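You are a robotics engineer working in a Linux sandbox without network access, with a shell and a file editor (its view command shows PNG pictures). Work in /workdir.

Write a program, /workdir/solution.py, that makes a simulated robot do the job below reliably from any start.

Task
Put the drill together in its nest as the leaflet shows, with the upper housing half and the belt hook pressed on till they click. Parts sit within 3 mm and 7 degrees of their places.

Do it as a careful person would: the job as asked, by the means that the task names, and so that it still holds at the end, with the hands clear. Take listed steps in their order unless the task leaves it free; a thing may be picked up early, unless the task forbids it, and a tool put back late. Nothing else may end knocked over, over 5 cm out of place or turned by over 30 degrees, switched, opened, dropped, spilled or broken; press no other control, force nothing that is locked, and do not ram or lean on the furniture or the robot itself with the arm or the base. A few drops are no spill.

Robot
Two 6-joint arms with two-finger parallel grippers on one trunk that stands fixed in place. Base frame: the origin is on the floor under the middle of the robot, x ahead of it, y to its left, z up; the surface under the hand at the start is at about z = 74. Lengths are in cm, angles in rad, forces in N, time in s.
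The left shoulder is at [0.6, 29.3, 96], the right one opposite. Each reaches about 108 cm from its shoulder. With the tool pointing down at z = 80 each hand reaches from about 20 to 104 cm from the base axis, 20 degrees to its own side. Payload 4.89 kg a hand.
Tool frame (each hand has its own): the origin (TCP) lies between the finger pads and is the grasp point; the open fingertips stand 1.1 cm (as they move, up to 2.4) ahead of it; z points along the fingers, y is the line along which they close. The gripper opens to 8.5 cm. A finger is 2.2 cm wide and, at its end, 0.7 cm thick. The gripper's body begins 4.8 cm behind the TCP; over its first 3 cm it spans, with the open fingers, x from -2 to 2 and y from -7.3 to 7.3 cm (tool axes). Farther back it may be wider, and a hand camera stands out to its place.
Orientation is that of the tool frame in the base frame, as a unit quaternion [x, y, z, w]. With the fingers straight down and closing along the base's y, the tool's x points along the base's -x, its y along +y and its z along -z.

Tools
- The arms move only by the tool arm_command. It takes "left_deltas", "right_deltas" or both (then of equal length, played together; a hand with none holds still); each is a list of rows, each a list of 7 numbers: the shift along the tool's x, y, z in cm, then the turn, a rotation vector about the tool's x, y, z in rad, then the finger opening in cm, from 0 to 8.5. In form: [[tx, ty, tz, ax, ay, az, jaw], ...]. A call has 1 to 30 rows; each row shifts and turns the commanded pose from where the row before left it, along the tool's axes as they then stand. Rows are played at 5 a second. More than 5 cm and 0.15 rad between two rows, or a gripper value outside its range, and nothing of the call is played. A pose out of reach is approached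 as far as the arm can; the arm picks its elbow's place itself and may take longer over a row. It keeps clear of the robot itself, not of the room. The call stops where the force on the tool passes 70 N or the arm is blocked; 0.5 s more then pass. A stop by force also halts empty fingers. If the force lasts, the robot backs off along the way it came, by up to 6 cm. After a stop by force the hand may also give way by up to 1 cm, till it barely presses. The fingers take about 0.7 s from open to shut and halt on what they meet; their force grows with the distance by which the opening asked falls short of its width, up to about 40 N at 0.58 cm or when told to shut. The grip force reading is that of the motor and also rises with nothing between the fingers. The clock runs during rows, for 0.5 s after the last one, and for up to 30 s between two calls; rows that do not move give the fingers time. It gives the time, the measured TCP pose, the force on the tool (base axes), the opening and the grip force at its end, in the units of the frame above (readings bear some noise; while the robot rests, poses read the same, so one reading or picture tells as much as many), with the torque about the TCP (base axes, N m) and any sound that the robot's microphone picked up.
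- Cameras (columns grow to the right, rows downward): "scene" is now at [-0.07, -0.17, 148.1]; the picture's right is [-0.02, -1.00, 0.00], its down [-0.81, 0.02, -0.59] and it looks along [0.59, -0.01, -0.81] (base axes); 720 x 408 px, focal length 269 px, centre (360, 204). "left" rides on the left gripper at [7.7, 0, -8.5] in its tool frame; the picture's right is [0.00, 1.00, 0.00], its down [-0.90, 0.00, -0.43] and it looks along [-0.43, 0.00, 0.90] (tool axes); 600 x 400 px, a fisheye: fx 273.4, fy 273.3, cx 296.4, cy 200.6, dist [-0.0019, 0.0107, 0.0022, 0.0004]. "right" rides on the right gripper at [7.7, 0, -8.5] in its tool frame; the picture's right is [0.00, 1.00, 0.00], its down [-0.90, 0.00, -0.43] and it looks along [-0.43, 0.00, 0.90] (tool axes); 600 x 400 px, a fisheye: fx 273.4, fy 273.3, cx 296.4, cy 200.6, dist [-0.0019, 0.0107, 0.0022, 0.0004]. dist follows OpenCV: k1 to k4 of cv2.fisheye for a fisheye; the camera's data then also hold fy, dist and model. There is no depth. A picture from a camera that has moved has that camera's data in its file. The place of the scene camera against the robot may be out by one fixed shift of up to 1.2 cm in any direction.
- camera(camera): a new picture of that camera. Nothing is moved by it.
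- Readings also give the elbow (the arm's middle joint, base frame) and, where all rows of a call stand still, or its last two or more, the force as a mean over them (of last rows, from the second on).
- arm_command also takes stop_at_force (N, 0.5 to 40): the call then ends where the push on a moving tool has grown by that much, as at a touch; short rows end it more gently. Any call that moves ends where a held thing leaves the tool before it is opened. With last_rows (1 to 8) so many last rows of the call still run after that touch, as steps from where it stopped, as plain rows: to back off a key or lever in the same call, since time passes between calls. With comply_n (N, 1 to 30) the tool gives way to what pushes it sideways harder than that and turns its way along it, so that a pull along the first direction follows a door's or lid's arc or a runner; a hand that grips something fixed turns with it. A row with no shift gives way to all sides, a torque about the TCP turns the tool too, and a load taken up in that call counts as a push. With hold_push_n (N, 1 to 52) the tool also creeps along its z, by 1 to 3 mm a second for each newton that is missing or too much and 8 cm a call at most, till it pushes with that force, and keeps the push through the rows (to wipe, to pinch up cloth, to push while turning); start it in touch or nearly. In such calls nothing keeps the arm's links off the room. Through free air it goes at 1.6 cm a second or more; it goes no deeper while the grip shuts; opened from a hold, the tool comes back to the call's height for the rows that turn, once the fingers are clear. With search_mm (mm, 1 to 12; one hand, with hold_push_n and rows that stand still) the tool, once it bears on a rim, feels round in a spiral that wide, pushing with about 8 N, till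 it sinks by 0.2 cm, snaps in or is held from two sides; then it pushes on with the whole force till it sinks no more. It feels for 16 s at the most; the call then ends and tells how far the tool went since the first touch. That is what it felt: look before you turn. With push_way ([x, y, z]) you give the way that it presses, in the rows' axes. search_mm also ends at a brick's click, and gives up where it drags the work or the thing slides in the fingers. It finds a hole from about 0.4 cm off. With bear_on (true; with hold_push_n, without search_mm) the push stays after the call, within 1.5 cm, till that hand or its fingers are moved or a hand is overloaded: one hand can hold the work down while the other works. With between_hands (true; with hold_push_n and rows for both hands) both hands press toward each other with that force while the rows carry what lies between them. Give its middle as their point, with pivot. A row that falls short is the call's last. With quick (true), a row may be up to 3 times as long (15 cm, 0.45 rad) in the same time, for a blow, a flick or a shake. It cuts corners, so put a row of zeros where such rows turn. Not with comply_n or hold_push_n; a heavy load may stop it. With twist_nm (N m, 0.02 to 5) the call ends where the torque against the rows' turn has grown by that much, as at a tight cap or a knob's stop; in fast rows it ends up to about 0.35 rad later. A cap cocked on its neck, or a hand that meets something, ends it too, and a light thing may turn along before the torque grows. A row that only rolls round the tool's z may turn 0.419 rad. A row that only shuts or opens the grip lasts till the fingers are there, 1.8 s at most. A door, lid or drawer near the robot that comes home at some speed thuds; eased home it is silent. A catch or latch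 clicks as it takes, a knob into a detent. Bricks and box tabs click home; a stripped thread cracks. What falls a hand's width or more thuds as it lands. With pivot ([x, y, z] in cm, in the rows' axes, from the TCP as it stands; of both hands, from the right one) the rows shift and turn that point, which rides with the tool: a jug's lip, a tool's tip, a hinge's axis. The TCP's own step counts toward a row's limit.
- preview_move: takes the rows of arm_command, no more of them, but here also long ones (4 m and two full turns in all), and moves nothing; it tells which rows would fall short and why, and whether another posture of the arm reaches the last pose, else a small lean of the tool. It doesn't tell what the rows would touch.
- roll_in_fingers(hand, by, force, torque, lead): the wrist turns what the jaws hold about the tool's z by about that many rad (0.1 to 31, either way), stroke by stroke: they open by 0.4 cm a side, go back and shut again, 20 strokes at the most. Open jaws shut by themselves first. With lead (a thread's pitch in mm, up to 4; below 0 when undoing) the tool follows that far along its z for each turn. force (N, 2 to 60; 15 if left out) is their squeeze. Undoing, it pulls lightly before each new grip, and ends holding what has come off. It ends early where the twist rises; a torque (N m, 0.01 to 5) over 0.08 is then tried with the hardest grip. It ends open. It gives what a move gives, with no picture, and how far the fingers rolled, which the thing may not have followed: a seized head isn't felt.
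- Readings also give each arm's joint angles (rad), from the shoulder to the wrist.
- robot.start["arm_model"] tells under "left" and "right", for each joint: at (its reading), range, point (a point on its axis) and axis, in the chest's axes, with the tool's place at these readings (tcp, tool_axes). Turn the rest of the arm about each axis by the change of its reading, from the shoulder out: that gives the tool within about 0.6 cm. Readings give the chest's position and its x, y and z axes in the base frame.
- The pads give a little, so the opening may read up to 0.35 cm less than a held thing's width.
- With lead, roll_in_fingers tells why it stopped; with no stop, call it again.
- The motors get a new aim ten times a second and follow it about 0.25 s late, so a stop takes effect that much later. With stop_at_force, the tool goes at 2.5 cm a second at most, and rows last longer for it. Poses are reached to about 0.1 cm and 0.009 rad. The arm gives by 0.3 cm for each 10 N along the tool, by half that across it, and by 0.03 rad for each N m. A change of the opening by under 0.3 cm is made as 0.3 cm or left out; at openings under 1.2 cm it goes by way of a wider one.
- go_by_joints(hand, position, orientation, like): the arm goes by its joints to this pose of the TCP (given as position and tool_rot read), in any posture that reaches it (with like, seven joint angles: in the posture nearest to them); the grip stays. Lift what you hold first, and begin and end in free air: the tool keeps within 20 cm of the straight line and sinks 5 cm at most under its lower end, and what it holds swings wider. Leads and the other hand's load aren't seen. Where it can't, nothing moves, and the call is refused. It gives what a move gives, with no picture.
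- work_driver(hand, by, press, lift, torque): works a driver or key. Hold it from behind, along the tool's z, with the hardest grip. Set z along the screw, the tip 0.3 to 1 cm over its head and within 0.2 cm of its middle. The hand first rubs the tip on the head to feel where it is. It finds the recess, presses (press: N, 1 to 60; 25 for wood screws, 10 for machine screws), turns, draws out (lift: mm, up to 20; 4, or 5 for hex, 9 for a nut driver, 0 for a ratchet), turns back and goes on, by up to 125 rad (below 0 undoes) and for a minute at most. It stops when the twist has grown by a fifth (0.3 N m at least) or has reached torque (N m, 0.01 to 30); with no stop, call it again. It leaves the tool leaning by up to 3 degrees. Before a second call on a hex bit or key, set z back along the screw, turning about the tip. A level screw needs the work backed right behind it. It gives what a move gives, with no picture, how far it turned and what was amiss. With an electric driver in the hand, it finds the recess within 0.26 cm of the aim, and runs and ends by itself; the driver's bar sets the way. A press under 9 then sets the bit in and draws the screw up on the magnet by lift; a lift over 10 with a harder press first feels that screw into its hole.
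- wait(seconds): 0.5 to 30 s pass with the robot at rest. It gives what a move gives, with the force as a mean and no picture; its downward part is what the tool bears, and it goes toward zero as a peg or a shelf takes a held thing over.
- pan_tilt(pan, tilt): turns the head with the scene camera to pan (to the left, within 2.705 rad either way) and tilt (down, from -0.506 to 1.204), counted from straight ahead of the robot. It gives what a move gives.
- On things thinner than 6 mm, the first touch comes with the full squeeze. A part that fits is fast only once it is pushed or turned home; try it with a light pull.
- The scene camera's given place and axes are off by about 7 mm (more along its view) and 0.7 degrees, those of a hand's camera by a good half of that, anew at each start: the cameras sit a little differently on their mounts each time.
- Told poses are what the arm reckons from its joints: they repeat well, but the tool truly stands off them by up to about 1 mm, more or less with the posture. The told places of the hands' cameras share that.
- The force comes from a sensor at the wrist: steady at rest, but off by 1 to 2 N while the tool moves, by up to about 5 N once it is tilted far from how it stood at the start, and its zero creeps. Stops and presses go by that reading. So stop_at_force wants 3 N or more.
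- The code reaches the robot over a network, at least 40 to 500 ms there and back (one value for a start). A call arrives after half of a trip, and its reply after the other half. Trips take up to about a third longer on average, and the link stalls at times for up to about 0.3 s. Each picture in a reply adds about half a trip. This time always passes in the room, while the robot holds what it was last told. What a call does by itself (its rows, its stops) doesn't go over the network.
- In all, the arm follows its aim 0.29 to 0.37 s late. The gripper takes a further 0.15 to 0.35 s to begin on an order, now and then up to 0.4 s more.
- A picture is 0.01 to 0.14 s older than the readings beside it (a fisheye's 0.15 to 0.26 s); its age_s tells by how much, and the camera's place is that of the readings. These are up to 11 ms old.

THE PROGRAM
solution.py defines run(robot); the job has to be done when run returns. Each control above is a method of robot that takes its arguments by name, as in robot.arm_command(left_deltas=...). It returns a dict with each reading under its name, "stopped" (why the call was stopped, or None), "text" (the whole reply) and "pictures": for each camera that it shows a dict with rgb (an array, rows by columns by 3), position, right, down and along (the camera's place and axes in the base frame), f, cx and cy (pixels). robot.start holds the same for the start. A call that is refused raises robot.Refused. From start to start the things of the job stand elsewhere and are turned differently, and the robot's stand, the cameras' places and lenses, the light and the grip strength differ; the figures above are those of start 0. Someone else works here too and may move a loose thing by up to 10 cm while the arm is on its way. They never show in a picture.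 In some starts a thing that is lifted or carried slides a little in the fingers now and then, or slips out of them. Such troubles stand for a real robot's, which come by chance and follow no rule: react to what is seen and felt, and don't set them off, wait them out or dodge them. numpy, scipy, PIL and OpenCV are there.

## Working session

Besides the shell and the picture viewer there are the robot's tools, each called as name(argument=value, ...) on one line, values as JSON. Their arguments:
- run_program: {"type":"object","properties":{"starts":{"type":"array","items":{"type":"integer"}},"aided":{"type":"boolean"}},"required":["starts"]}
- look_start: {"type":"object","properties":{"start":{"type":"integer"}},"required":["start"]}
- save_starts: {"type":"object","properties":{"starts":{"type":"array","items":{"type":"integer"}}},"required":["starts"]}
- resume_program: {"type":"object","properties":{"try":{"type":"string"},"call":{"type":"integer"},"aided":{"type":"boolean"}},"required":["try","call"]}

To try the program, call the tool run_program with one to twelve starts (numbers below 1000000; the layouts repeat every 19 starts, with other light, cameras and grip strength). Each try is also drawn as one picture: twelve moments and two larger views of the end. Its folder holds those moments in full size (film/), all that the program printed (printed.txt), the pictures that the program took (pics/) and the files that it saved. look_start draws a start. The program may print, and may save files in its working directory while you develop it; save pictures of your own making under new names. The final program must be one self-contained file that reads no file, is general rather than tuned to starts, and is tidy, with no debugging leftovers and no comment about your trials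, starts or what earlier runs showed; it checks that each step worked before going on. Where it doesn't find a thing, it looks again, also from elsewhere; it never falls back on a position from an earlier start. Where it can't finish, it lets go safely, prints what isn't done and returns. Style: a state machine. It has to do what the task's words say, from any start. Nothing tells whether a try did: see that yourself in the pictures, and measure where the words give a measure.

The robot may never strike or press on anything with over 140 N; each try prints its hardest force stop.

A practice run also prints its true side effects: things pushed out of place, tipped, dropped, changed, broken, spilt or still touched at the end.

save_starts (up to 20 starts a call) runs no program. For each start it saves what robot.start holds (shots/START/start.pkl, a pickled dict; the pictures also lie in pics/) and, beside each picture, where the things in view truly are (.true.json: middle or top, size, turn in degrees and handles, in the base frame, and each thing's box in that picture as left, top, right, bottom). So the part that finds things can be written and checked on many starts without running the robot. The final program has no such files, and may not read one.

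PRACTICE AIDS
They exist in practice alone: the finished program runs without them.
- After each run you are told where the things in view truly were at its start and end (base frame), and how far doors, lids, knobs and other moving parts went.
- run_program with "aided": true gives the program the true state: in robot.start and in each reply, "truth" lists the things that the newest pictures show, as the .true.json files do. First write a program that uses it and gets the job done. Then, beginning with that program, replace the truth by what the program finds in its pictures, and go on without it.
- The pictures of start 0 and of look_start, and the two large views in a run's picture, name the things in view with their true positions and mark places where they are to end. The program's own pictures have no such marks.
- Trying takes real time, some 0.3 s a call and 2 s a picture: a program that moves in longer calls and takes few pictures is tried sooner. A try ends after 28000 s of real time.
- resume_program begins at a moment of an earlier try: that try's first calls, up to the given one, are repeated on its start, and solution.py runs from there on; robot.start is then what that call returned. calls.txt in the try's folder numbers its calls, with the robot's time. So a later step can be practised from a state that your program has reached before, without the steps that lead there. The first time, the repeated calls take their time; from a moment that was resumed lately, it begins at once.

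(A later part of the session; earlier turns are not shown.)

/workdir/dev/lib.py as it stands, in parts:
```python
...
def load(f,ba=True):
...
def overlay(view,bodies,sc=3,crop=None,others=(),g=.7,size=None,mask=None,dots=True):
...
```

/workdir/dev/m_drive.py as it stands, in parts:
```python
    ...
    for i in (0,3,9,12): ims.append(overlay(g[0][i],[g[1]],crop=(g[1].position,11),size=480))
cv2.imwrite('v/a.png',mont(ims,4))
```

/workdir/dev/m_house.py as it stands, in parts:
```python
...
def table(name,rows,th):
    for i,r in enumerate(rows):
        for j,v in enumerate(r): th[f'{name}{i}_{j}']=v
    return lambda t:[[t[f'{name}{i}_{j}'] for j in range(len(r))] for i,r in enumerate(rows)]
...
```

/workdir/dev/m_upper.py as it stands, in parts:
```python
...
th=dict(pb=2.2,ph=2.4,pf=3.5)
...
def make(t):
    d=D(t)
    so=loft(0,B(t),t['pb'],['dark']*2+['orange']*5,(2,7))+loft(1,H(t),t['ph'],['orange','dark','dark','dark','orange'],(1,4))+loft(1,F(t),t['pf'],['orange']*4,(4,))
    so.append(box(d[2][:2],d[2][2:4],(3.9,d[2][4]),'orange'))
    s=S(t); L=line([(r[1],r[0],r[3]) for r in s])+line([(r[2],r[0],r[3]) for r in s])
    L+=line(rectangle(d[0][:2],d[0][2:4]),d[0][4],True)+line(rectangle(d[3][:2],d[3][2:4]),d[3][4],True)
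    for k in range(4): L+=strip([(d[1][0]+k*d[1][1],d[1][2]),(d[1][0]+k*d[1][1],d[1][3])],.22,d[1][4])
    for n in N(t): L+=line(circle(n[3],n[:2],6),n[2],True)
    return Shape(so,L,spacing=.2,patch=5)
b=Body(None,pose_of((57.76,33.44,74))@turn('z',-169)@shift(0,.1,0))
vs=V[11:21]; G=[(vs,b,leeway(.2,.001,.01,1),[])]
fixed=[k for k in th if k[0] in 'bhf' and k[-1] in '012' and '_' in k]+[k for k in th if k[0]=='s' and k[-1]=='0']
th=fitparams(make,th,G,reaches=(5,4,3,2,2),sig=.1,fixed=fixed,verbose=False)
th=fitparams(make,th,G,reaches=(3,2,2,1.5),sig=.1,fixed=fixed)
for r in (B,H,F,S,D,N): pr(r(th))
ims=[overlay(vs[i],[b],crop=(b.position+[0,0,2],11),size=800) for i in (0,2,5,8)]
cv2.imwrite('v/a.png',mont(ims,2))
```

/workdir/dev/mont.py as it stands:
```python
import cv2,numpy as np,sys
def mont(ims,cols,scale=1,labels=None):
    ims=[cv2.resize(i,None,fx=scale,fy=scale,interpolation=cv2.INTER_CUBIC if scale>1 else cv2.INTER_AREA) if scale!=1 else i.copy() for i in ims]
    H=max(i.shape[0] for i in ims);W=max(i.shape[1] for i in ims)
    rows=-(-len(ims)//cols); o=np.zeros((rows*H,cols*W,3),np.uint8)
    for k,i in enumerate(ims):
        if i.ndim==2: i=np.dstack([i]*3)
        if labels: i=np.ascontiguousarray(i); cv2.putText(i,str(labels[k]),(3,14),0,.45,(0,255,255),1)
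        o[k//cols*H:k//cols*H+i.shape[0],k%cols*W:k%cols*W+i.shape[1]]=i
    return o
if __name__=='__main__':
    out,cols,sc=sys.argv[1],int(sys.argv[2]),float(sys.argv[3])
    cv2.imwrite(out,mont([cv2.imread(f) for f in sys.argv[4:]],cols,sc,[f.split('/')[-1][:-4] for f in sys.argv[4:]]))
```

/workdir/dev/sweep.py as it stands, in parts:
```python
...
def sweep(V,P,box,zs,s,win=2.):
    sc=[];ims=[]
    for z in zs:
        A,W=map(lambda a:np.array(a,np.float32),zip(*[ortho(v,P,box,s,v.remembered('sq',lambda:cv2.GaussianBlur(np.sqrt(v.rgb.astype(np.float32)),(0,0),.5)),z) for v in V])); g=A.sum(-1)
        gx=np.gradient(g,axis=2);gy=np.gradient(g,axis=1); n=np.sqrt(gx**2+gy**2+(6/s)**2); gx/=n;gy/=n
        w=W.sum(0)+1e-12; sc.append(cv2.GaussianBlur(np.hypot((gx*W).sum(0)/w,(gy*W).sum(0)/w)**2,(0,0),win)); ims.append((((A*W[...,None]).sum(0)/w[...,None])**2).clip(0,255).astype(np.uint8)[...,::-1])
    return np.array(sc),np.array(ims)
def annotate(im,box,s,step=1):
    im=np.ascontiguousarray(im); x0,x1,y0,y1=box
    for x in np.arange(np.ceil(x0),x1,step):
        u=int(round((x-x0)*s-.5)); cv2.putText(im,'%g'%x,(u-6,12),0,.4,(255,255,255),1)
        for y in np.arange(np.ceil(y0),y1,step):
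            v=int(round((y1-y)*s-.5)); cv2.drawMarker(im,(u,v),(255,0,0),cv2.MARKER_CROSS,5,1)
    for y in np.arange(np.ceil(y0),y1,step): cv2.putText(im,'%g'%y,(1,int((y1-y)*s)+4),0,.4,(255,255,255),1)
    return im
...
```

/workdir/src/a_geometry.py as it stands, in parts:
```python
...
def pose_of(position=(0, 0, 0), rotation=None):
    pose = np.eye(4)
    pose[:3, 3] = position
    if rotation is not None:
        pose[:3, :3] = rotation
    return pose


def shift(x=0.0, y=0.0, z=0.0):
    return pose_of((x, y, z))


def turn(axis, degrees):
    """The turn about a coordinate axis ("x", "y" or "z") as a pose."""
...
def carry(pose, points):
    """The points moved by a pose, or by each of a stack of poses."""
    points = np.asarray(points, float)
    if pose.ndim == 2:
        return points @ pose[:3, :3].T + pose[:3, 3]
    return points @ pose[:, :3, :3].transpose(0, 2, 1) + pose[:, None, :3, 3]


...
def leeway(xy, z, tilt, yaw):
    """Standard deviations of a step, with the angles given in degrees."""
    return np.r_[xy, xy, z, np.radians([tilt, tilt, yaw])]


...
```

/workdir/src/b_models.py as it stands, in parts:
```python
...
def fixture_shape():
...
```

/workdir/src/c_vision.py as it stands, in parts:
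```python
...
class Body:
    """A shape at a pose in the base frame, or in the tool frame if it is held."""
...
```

View /workdir/v/a.png

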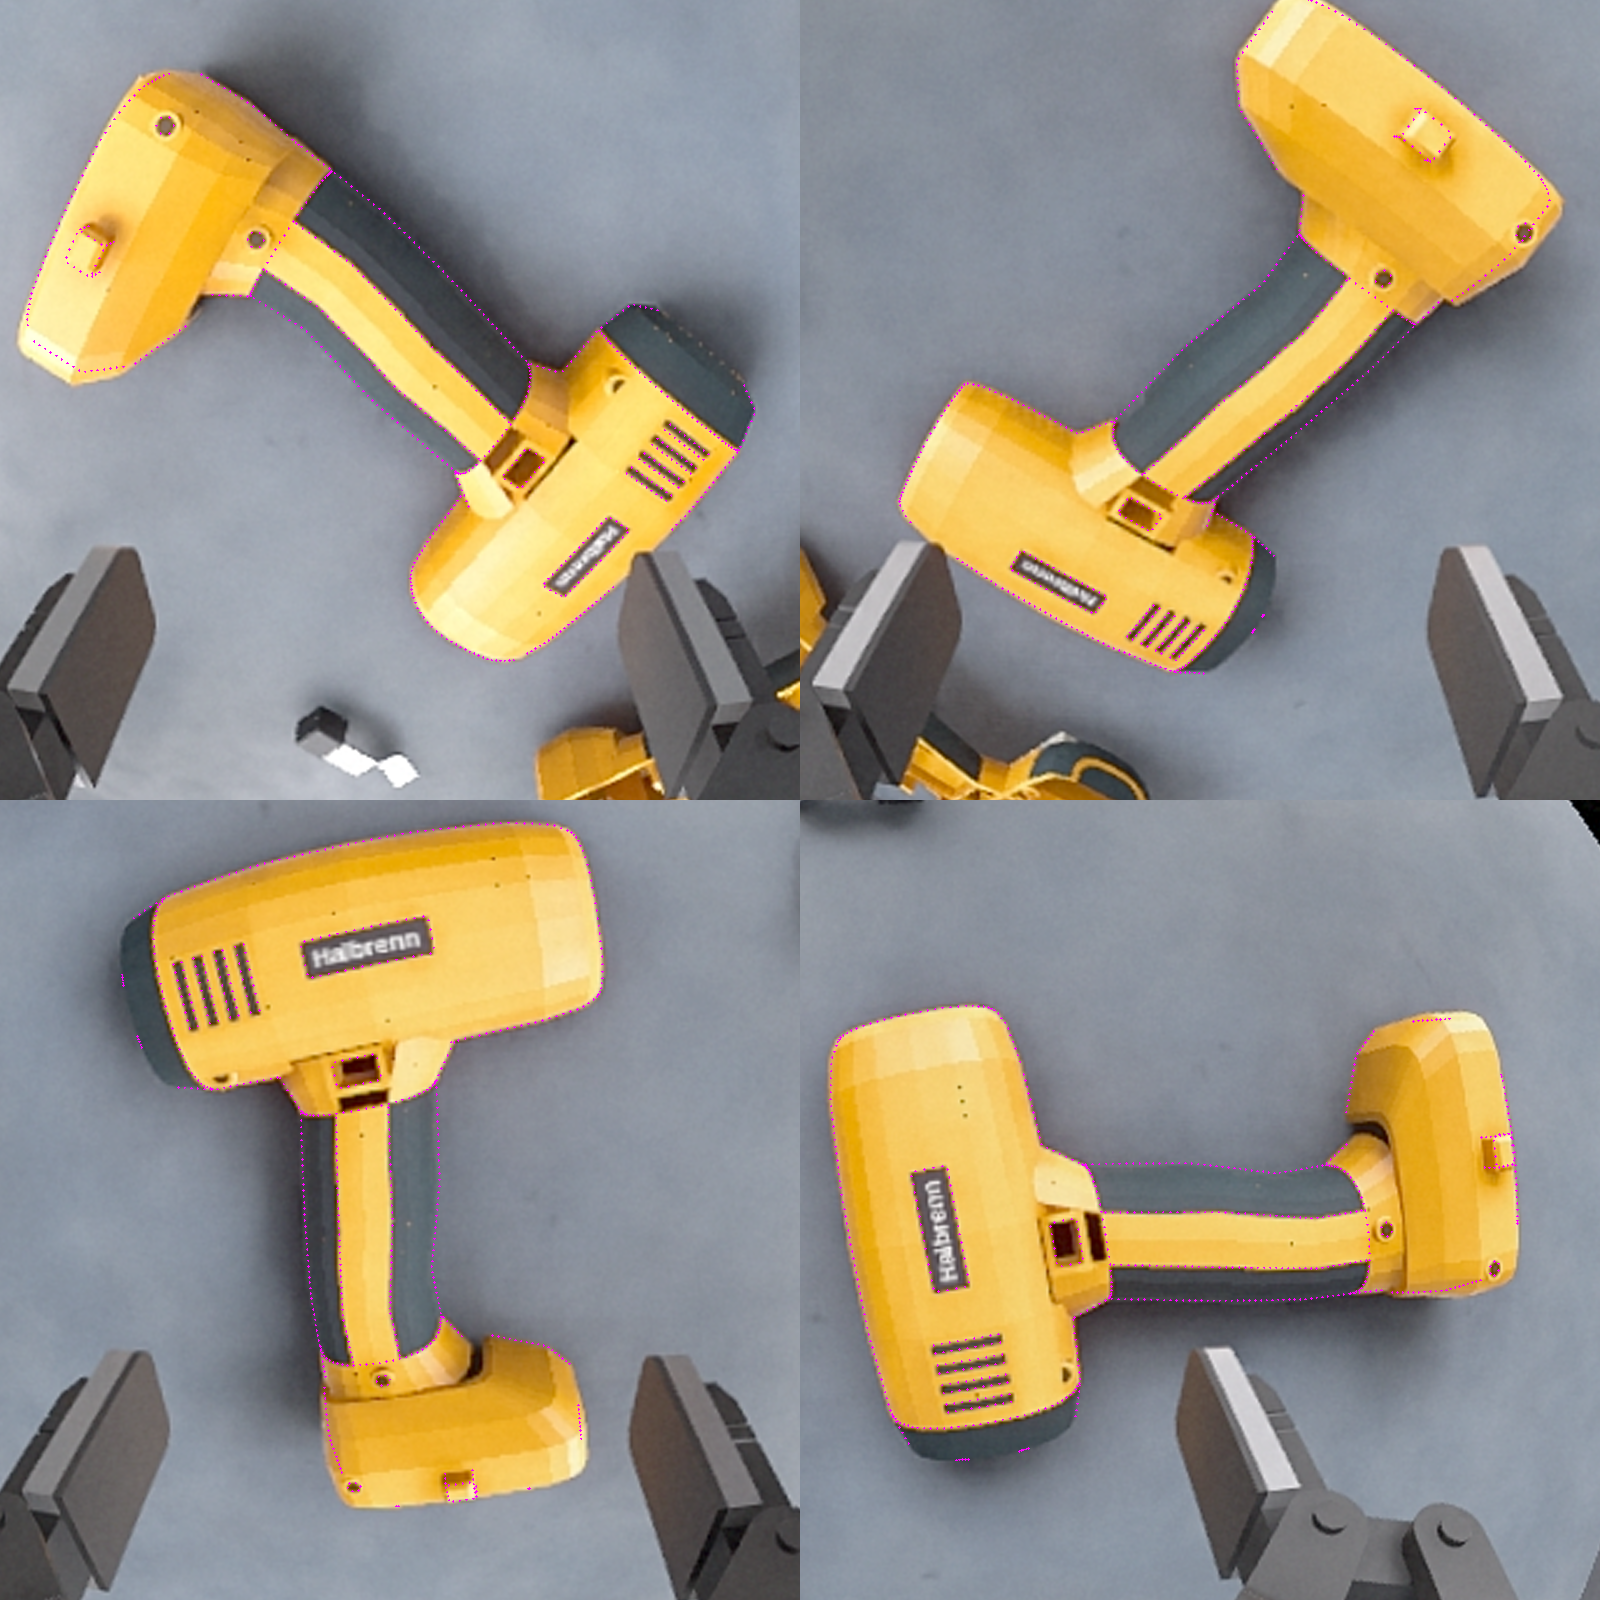

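View /workdir/v/b.png

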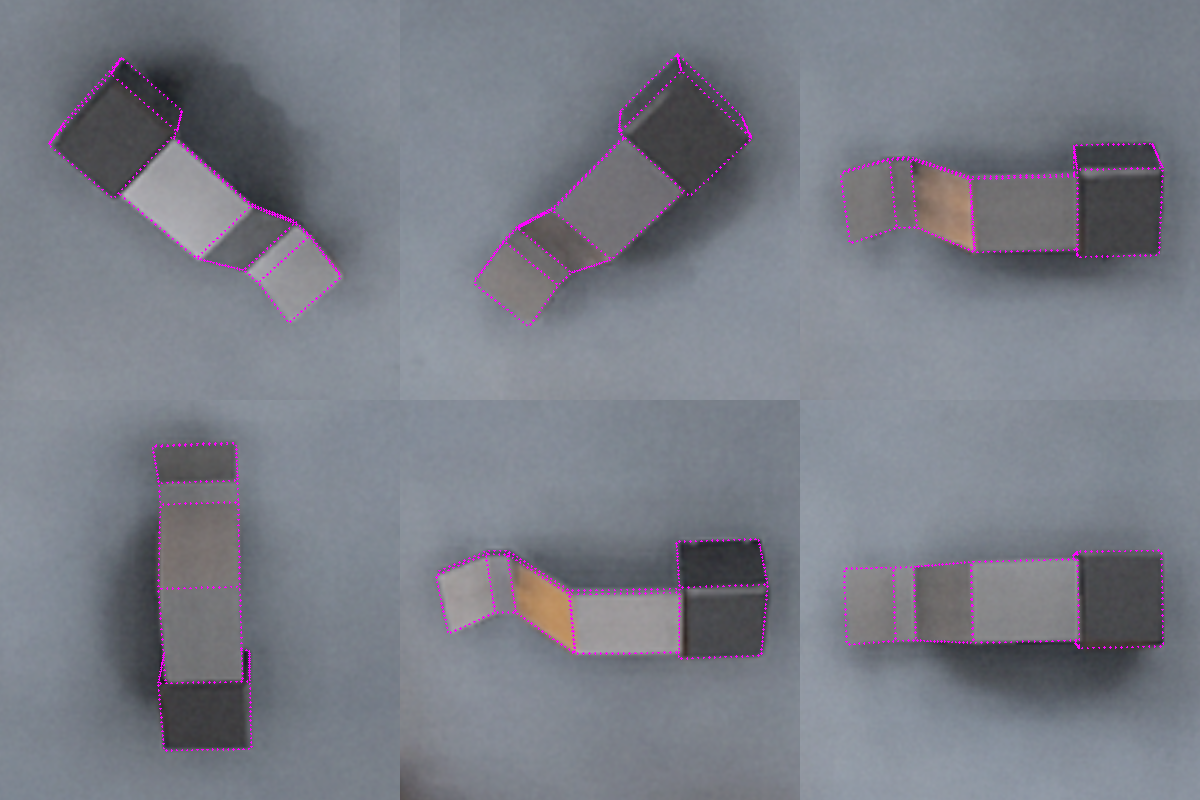

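```bash
cd /workdir; python - <<'E'
s=open('dev/m_upper.py').read()
import re
s=s.replace("pf=3.5","pf=5.5")
s=re.sub(r"B=table.*","B=table('b',[(-6.2, 5.15, 8.6, 1.79), (-5.8, 4.27, 9.45, 2.56), (-4.58, 3.95, 9.74, 3.1), (-2, 3.86, 9.85, 3.29), (2, 3.9, 9.8, 3.19), (4.5, 4.06, 9.66, 2.96), (5.7, 4.24, 9.46, 2.74), (6.2, 4.46, 9.22, 2.42)],th)",s)
s=re.sub(r"H=table.*","H=table('h',[(4.2, -2.9, 2.45, 2.53), (2.85, -2.47, 1.5, 2.16), (-0.4, -3.2, 1, 2.12), (-3.3, -3.77, 0.22, 2.05), (-5.1, -3.96, 0.22, 2.21), (-6.5, -4.1, 1, 2.64)],th)",s)
s=re.sub(r"S=table.*","S=table('s',[(2.85, -1.2, 0.21, 2.11), (-0.4, -1.88, -0.35, 2.31), (-3.3, -2.5, -1.04, 2.14), (-5.1, -2.61, -1.11, 2.09)],th)",s)
s=re.sub(r"D=table.*","D=table('d',[(-0.88, 2.11, 6.53, 7.41, 3.28), (-3.95, 0.54, 5.95, 7.8, 3.21), (-0.4, 0.45, -9.15, -8.3, 4.65), (-0.96, 0.2, 3.57, 4.26, 2.35)],th)",s)
s=s.replace("['orange']*4,(4,))","['orange']*4,(3,))").replace("reaches=(5,4,3,2,2),sig=.1","reaches=(4,4,3,3,2,2),sig=.3").replace("pose_of((57.76,33.44,74))@turn('z',-169)@shift(0,.1,0)","pose_of((57.737,33.346,74))@turn('z',-169.277)")
s=s.replace("for r in (B,","print(th['pb'],th['ph'],th['pf'])\nfor r in (B,").replace("crop=(b.position+[0,0,2],11),size=800) for i in (0,2,5,8)]","crop=(carry(b.pose,[0,-8,3]),5),size=480) for i in (0,1,2,3,5,7,8,9)]").replace("mont(ims,2)","mont(ims,4)")
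open('dev/m_upper.py','w').write(s)
E
python dev/m_upper.py | grep -v '^pb='; python dev/m_small.py 2>&1 | grep -v -E "pose|res " | head -8
```

```text
res 0.27 n 6593 lens 
 pose [57.729 33.347 74.   ] [  -0.001    0.001 -169.233]
2.6032393102188767 2.5652861362172374 6.255160529976099
[(-6.2, 5.15, 8.6, 2.03), (-5.8, 4.27, 9.45, 2.52), (-4.58, 3.95, 9.74, 3.11), (-2, 3.86, 9.85, 3.3), (2, 3.9, 9.8, 3.2), (4.5, 4.06, 9.66, 2.95), (5.7, 4.24, 9.46, 2.75), (6.2, 4.46, 9.22, 2.42)]
[(4.2, -2.9, 2.45, 2.63), (2.85, -2.47, 1.5, 2.18), (-0.4, -3.2, 1, 2.31), (-3.3, -3.77, 0.22, 2.16), (-5.1, -3.96, 0.22, 2.21), (-6.5, -4.1, 1, 2.82)]
[(-6.2, -4.05, 1.7, 2.77), (-7.05, -4.2, 3.6, 3.43), (-8.1, -4.35, 4.41, 4.3), (-9.9, -4.37, 4.42, 3.99), (-10.14, -4.15, 4.2, 3.83)]
[(2.85, -1.21, 0.2, 2.11), (-0.4, -1.88, -0.36, 2.32), (-3.3, -2.51, -1.05, 2.14), (-5.1, -2.62, -1.12, 2.1)]
[(-0.88, 2.11, 6.53, 7.41, 3.28), (-3.95, 0.54, 5.95, 7.8, 3.21), (-0.33, 0.54, -9.31, -8.52, 4.52), (-0.96, 0.19, 3.57, 4.27, 2.35)]
[(-1.77, -5.64, 2.43, 0.24), (-3.38, -8.76, 3.9, 0.24)]
bx=-0.22, by=1.32, bz=0.96, p0=-1.96, p1=-0.53, p2=-1.01, p3=0.40, s0=0.19, s1=0.84, sz=0.05?, r0=1.21, r1=2.14, r2=-0.90, r3=1.29, rc=0.24, rz=0.42
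x=0.94, y=1.71, g=0.09, hx=1.01, hy=1.64, h=0.15, f=0.00, pitch=0.52, o=0.04, top=0.96
x=1.77, y=0.63, z=1.37, w=0.00, p=0.80, o=0.12, z0=-1.00?, z1=1.00?
x=0.51, y=0.67, z=0.94, y0=-0.27, y1=0.33, z0=-0.29, z1=0.31
x=1.17, y=-0.01, z=0.80, a=-0.57, b=0.57, y1=0.45, z0=-0.29?, z1=0.30
x=0.50, y=0.31, z=2.70, a=-0.73, b=0.72, c=-0.50, d=0.40, z0=-0.57?, z1=0.51, hx=0.93, hy=0.63, hz=-1.50
x=0.84, c0=-2.72?, c1=-0.83?, top=0.60, z0=0.55, a=1.59?, b=2.32?, zb=0.05, c=3.01?, d=3.62?, zd=0.21?, w=0.70
```

```bash
cd /workdir; python dev/m_upper.py >/dev/null
```

```text
(no output)
```

View /workdir/v/a.png

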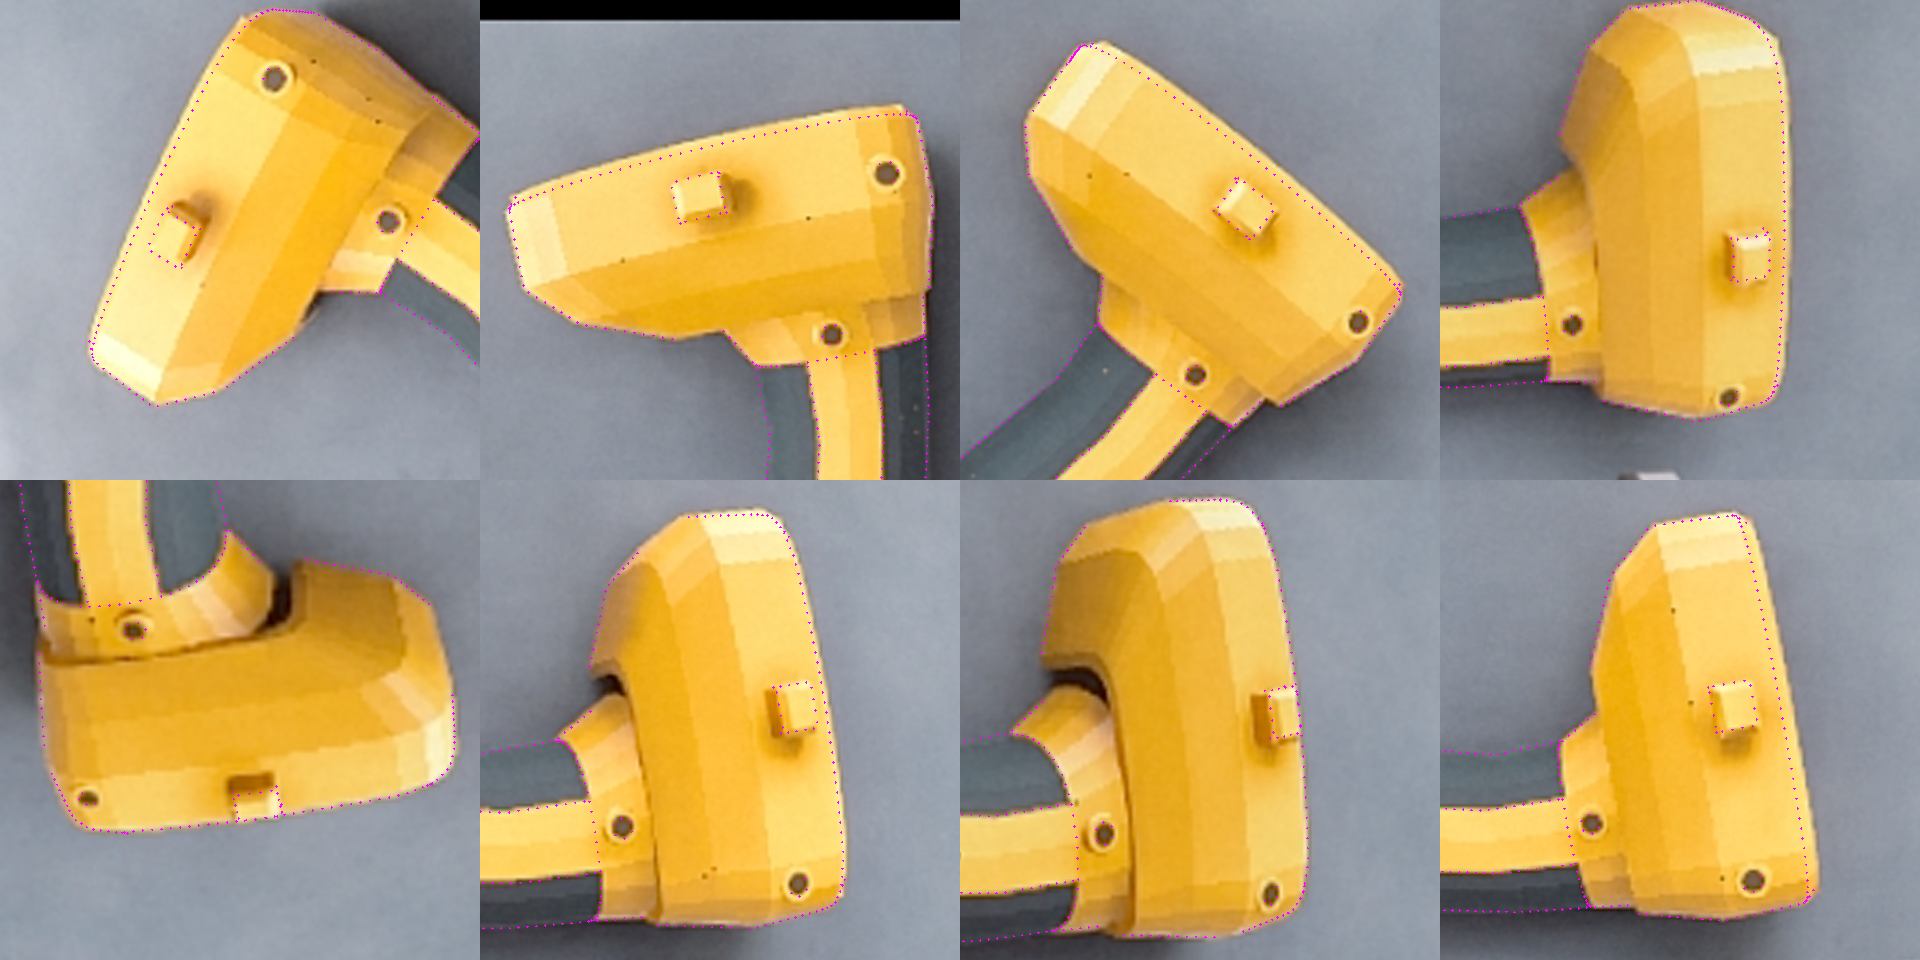

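```bash
cd /workdir; cat > dev/t1.py <<'E'
from lib import *
from sweep import *
V=[v for v in load('007_start8') if v.tag in('tray','cradle','bar','nest')]
b=Body(fixture_shape(),shift(74.4,8,74)@turn('z',-90)); fit(V,[b],[leeway(.15,.001,.01,.2)]); print(b.pose)
bx=(17,46,-11.5,0.5); ims=[]
vs=[v for v in V if v.tag in('tray','bar')]
for z in (1.0,1.3):
    sc,im=sweep(vs,b.pose,bx,[z],45); i=im[0].astype(float); ims.append(annotate(((i-120)*2).clip(0,255).astype(np.uint8),bx,45))
cv2.imwrite('v/a.png',mont(ims,1,1))
vs=[v for v in V if v.tag=='cradle']
cv2.imwrite('v/b.png',mont([overlay(vs[i],[b],crop=(carry(b.pose,[30,7.5,1]),13),size=600,g=1.5) for i in (0,3,5)]+[overlay(V[i],[b],crop=(carry(b.pose,[6,7.5,2]),9),size=600,g=1.2) for i in (3,9,14)],3))
E
python dev/t1.py
```

```text
[[-0.     1.    -0.    74.37 ]
 [-1.    -0.     0.     7.949]
 [ 0.     0.     1.    74.   ]
 [ 0.     0.     0.     1.   ]]
```

View /workdir/v/a.png

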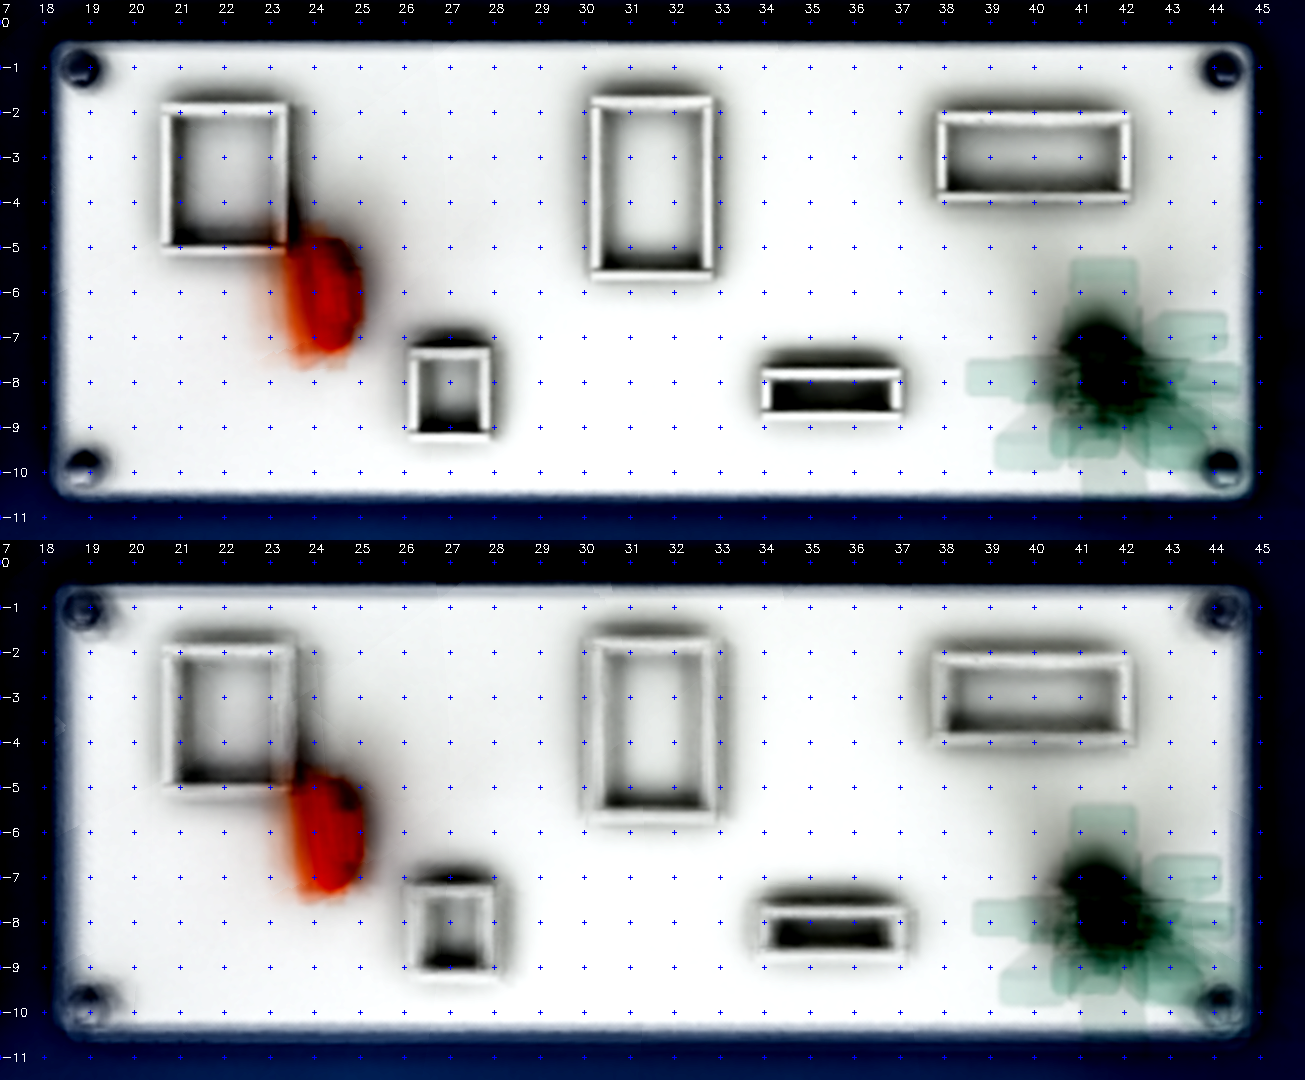

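View /workdir/v/b.png

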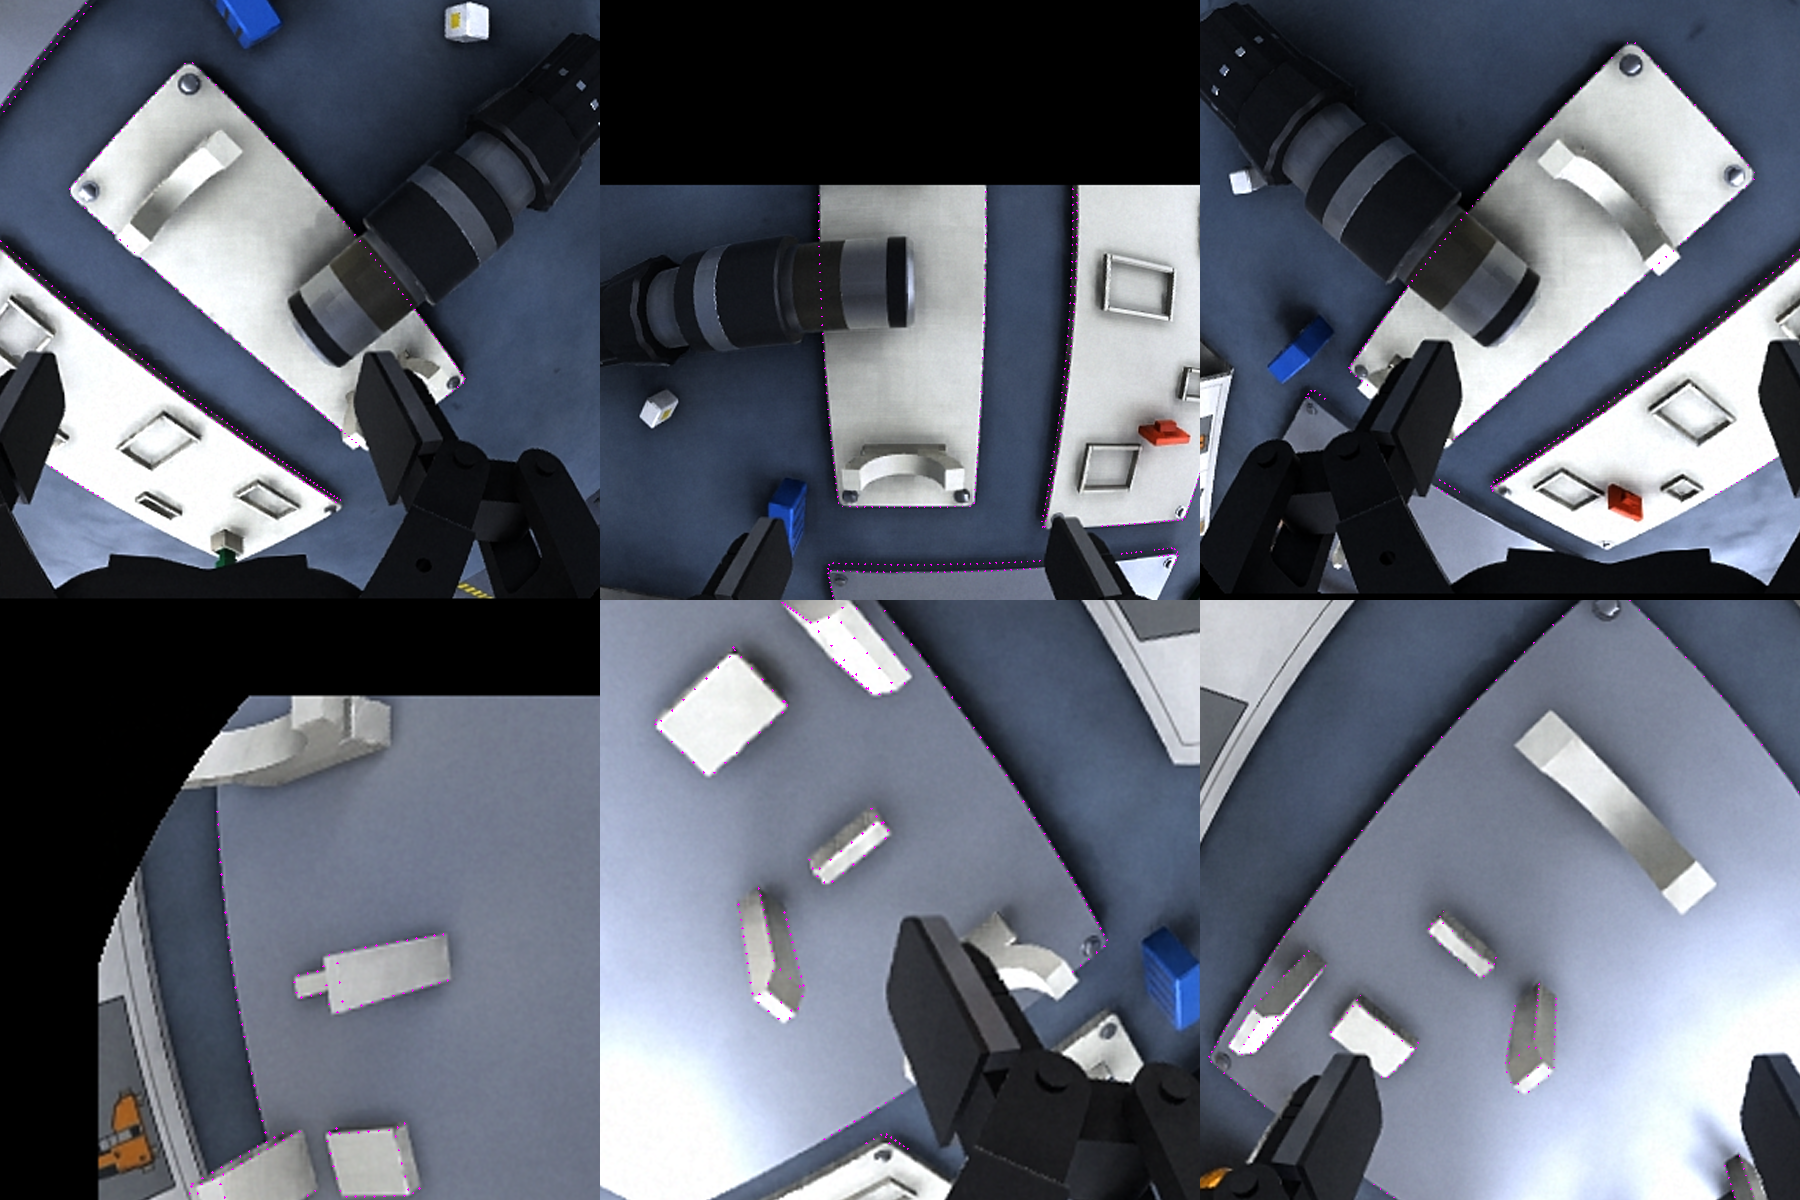

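```bash
cd /workdir; python - <<'E'
import pickle,json,numpy as np
s=pickle.load(open('shots/0/start.pkl','rb'))
print(s.keys())
for h in('left','right'):
    m=s['arm_model'][h]
    print(h,type(m))
    print(json.dumps(m,default=lambda a:np.asarray(a).tolist()))
print({k:v for k,v in s['arm_model'].items() if k not in('left','right')})
print(s['text'][:1500])
s=pickle.load(open('shots/5/start.pkl','rb'))
print(json.dumps(s['arm_model']['left'],default=lambda a:np.asarray(a).tolist()))
for i in range(19):
    s=pickle.load(open(f'shots/{i}/start.pkl','rb')); print(i,s['left_joint angles'],s['right_joint angles'])
E
head -c 1500 runs/007_start8/calls.txt; cat dev/e4.py | head -30
```

```text
dict_keys(['stopped', 'text', 'time_s', 'left_position', 'left_tool_rot', 'left_ft_force', 'left_wrist_torque', 'left_grip_width', 'left_grasp_force', 'left_joint angles', 'left_elbow', 'right_position', 'right_tool_rot', 'right_ft_force', 'right_wrist_torque', 'right_grip_width', 'right_grasp_force', 'right_joint angles', 'right_elbow', 'chest position', 'chest axes', 'head pan, tilt', 'pictures', 'arm_model'])
left <class 'dict'>
{"at": [0.40143, 0.25429, 0.0, 1.41441, 1.66958, 1.57167, 0.40212], "range": [[-2.96706, 2.96706], [-1.65806, 1.95477], [0.0, 0.0], [0.03491, 2.86234], [-1.15192, 4.76475], [-2.96706, 2.96706], [-3.05433, 3.05433]], "point": [[6.0, 42.0, 0.0], [0.61, 29.3, 0.0], [0.61, 29.3, 0.0], [15.57, 37.18, 41.13], [51.48, 21.93, 37.3], [46.52, 10.24, 37.3], [55.73, 6.34, 27.3]], "axis": [[0.0, 0.0, -1.0], [0.3908, 0.9205, 0.0], [0.0, 0.0, 0.0], [0.3908, 0.9205, 0.0], [-0.3908, -0.9205, 0.0], [0.9205, -0.3908, 0.0008], [-0.0011, -0.0005, 1.0]], "slides": [false, false, false, false, false, false, false], "tcp": [55.75, 6.35, 13.1], "tool_axes": [[-1.0, -0.0006, -0.0011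], [-0.0006, 1.0, 0.0005], [0.0011, 0.0005, -1.0]]}
right <class 'dict'>
{"at": [-0.27332, -0.0576, 0.0, 1.81078, 1.75371, 1.57132, -0.27384], "range": [[-2.96706, 2.96706], [-1.65806, 1.95477], [0.0, 0.0], [0.03491, 2.86234], [-1.15192, 4.76475], [-2.96706, 2.96706], [-3.05433, 3.05433]], "point": [[6.0, -42.0, 0.0], [9.73, -28.71, 0.0], [9.73, -28.71, 0.0], [3.83, -40.67, 42.43], [40.95, -51.07, 35.32], [44.38, -38.84, 35.32], [54.01, -41.55, 25.32]], "axis": [[0.0, 0.0, 1.0], [0.2699, 0.9629, 0.0], [0.0, 0.0, 0.0], [0.2699, 0.9629, 0.0], [-0.2699, -0.9629, 0.0], [-0.9629, 0.2699, -0.0005], [0.0004, -0.0007, -1.0]], "slides": [false, false, false, false, false, false, false], "tcp": [54.02, -41.56, 11.12], "tool_axes": [[-1.0, -0.0005, -0.0004], [-0.0005, 1.0, -0.0007], [0.0004, -0.0007, -1.0]]}
{}
time_s: 0.0
left_position: [55.74, 6.35, 109.09]
left_tool_rot: [0.0, 1.0, 0.0, 0.001]
left_ft_force: [0.0, 0.0, 0.0]
left_wrist_torque: [0.0, 0.0, 0.0]
left_grip_width: 8.52
left_grasp_force: 0.1
left_joint angles: [0.401, 0.255, 0.0, 1.414, 1.67, 1.573, 0.401]
left_elbow: [15.61, 37.2, 137.11]
right_position: [54.0, -41.58, 107.11]
right_tool_rot: [0.0, 1.0, 0.0, 0.0]
right_ft_force: [0.0, 0.0, 0.0]
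right_wrist_torque: [0.0, 0.0, 0.0]
right_grip_width: 8.52
right_grasp_force: 0.1
right_joint angles: [-0.274, -0.058, 0.0, 1.812, 1.754, 1.571, -0.274]
right_elbow: [3.79, -40.72, 138.39]
chest position: [-0.01, 0.02, 95.99]
chest axes: [[1.0, 0.0, 0.0], [0.0, 1.0, 0.0], [0.0, 0.0, 1.0]]
head pan, tilt: [-0.019, 0.937]
{"at": [0.07767, -0.08814, 0.0, 1.75475, 1.66627, 1.57062, 0.07714], "range": [[-2.96706, 2.96706], [-1.65806, 1.95477], [0.0, 0.0], [0.03491, 2.86234], [-1.15192, 4.76475], [-2.96706, 2.96706], [-3.05433, 3.05433]], "point": [[6.0, 42.0, 0.0], [4.93, 28.24, 0.0], [4.93, 28.24, 0.0], [2.22, 41.59, 42.34], [41.12, 38.56, 38.58], [40.13, 25.9, 38.58], [50.1, 25.12, 28.58]], "axis": [[0.0, 0.0, -1.0], [0.0776, 0.997, 0.0], [0.0, 0.0, 0.0], [0.0776, 0.997, 0.0], [-0.0776, -0.997, 0.0], [0.997, -0.0776, -0.0005], [0.0005, 0.0001, 1.0]], "slides": [false, false, false, false, false, false, false], "tcp": [50.09, 25.12, 14.37], "tool_axes": [[-1.0, 0.0005, 0.0005], [0.0005, 1.0, -0.0001], [-0.0005, -0.0001, -1.0]]}
0 [0.401, 0.255, 0.0, 1.414, 1.67, 1.573, 0.401] [-0.274, -0.058, 0.0, 1.812, 1.754, 1.571, -0.274]
1 [-0.054, -0.042, 0.0, 1.822, 1.778, 1.571, -0.054] [0.009, 0.283, 0.0, 1.485, 1.768, 1.571, 0.009]
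2 [0.08, 0.119, 0.0, 1.703, 1.822, 1.571, 0.079] [0.122, 0.113, 0.0, 1.78, 1.892, 1.571, 0.122]
3 [0.007, 0.049, 0.0, 1.792, 1.84, 1.571, 0.007] [0.316, 0.288, 0.0, 1.382, 1.669, 1.571, 0.316]
4 [0.211, 0.086, 0.0, 1.796, 1.88, 1.571, 0.211] [-0.079, -0.103, 0.0, 1.901, 1.796, 1.571, -0.077]
5 [0.079, -0.087, 0.0, 1.754, 1.667, 1.571, 0.077] [0.192, 0.026, 0.0, 1.642, 1.67, 1.569, 0.192]
6 [0.358, 0.225, 0.0, 1.583, 1.808, 1.571, 0.358] [-0.18, 0.061, 0.0, 1.855, 1.918, 1.574, -0.183]
7 [-0.103, 0.202, 0.0, 1.698, 1.902, 1.573, -0.103] [-0.002, 0.309, 0.0, 1.429, 1.74, 1.571, -0.002]
8 [-0.262, 0.152, 0.0, 1.559, 1.709, 1.571, -0.262] [0.176, 0.363, 0.0, 1.393, 1.756, 1.571, 0.176]
9 [-0.138, 0.22, 0.0, 1.494, 1.714, 1.571, -0.138] [0.084, 0.134, 0.0, 1.78, 1.915, 1.571, 0.086]
10 [0.227, 0.183, 0.0, 1.607, 1.791, 1.571, 0.227] [0.003, 0.106, 0.0, 1.759, 1.866, 1.571, 0.003]
11 [-0.056, 0.148, 0.0, 1.508, 1.658, 1.571, -0.056] [0.093, 0.091, 0.0, 1.794, 1.883, 1.569, 0.094]
12 [0.141, -0.017, 0.0, 1.759, 1.742, 1.571, 0.141] [-0.145, 0.049, 0.0, 1.778, 1.829, 1.571, -0.145]
13 [0.178, 0.012, 0.0, 1.662, 1.674, 1.571, 0.178] [-0.002, 0.26, 0.0, 1.574, 1.838, 1.574, 0.0]
14 [-0.166, -0.124, 0.0, 1.908, 1.784, 1.571, -0.166] [0.318, 0.178, 0.0, 1.613, 1.789, 1.571, 0.319]
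15 [0.243, 0.091, 0.0, 1.669, 1.761, 1.571, 0.244] [-0.171, 0.075, 0.0, 1.587, 1.663, 1.573, -0.173]
16 [0.154, 0.159, 0.0, 1.754, 1.913, 1.571, 0.154] [0.023, -0.038, 0.0, 1.785, 1.745, 1.571, 0.023]
17 [-0.007, 0.22, 0.0, 1.475, 1.695, 1.571, -0.007] [0.052, 0.124, 0.0, 1.566, 1.691, 1.571, 0.052]
18 [0.082, 0.326, 0.0, 1.449, 1.777, 1.571, 0.082] [0.101, 0.098, 0.0, 1.78, 1.878, 1.571, 0.101]
1 2.1 s arm_command
2 3.8 s arm_command
3 8.3 s arm_command
4 10.0 s arm_command
5 10.1 s camera
6 12.5 s arm_command
7 12.6 s camera
8 16.2 s arm_command
9 16.3 s camera
10 19.9 s arm_command
11 20.1 s camera
12 22.4 s arm_command
13 22.6 s camera
14 24.1 s arm_command
15 25.9 s arm_command
16 27.7 s arm_command
17 27.8 s camera
18 30.2 s arm_command
19 30.3 s camera
20 33.1 s arm_command
21 33.2 s camera
22 37.2 s arm_command
23 37.3 s camera
24 39.7 s arm_command
25 39.8 s camera
26 41.4 s arm_command
27 42.9 s arm_command
28 44.6 s arm_command
29 44.7 s camera
30 47.1 s arm_command
31 47.2 s camera
32 50.8 s arm_command
33 50.9 s camera
34 54.5 s arm_command
35 54.6 s camera
36 57.0 s arm_command
37 57.1 s camera
38 61.7 s arm_command
39 61.9 s camera
40 63.0 s arm_command
41 63.1 s camera
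42 64.1 s arm_command
43 64.2 s camera
44 66.0 s arm_command
45 66.2 s camera
46 67.9 s arm_command
47 72.5 s arm_command
48 74.2 s arm_command
49 74.3 s camera
50 76.7 s arm_command
51 76.8 s camera
52 80.3 s arm_command
53 80.5 s camera
54 84.0 s arm_command
55 84.2 s camera
56 86.5 s arm_command
57 86.7 s camera
58 88.2 s arm_command
59 90.0 s arm_command
60 91.7 s arm_command
61 91.8 s camera
62 94.2 s arm_command
63 94.3 s camera
64 97.9 s arm_command
65 98.0 s camera
66 101.6 s arm_command
67 101.7 s camera
68 104.1 s arm_command
69 104.2 s camera
70 105.8 s arm_command
71 107.9 s arm_command
72 109.6 s arm_command
73 109.7 s camera
74 112.1 s arm_command
75 112.2 s camera
76 115.def run(robot):
    b=Bot(robot)
    T={t['name']:t for t in robot.start['truth']}
    b.move('right',[50,-65,105])
    h='left'
    def ring(t,n,dz,dx,yaws=(-135,-90,-45,0,45,90,135),tilt=0):
        t=np.array(t,float)
        b.yawto(h,[*b.cmd[h][0][:2],92],np.degrees(np.arctan2(-b.cmd[h][1][0,1],b.cmd[h][1][1,1])))
        b.yawto(h,[t[0],t[1],92],yaws[0])
        b.orbit(h,t,yaws,dz=dz,tag=n,dx=dx,tilt=tilt)
    def tops(ps,n,z,tilt=20):
        for p in ps:
            R=Ry(tilt)@DOWN
            b.yawto(h,np.array([p[0],p[1],z])-R@CAM_P,0,tilt); b.snap(h,n)
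    ring([43.9,22.6,74.7],'belt hook',5,2)
    ring([43.9,22.6,74.7],'belt hook',3,-2,yaws=(90,0,-90))
    tops([(43.9,22.6)],'belt hook',88)
    ring([57.6,33.5,76.3],'upper housing half',9,0)
    tops([(57.6,33.5),(57,27),(57,40)],'upper housing half',93)
    ring([59.4,13,76.3],'lower housing half',9,0)
    tops([(59.4,13),(52,13),(52,10),(52,16),(56,15),(60,15),(63,15),(66,16),(66,13),(66,9)],'lower housing half',91.5)
    ring([66,13,77],'lower housing half',4.5,2,yaws=(-135,-90,0,90,135))
    ring([59,15,77],'lower housing half',4.5,2,yaws=(135,90,0,-90,-135))
    ring([52,14,77],'lower housing half',4.5,2,yaws=(-135,-90,0,90,135))
    ring([58,-10,76],'nest',12,0)
    tops([(52,-3),(65,-3),(65,-15),(58,-10)],'nest',95)
    ring([49.8,-16.3,77.2],'drive unit',8,0,yaws=(-110,-20,70))
    b.dump()
```

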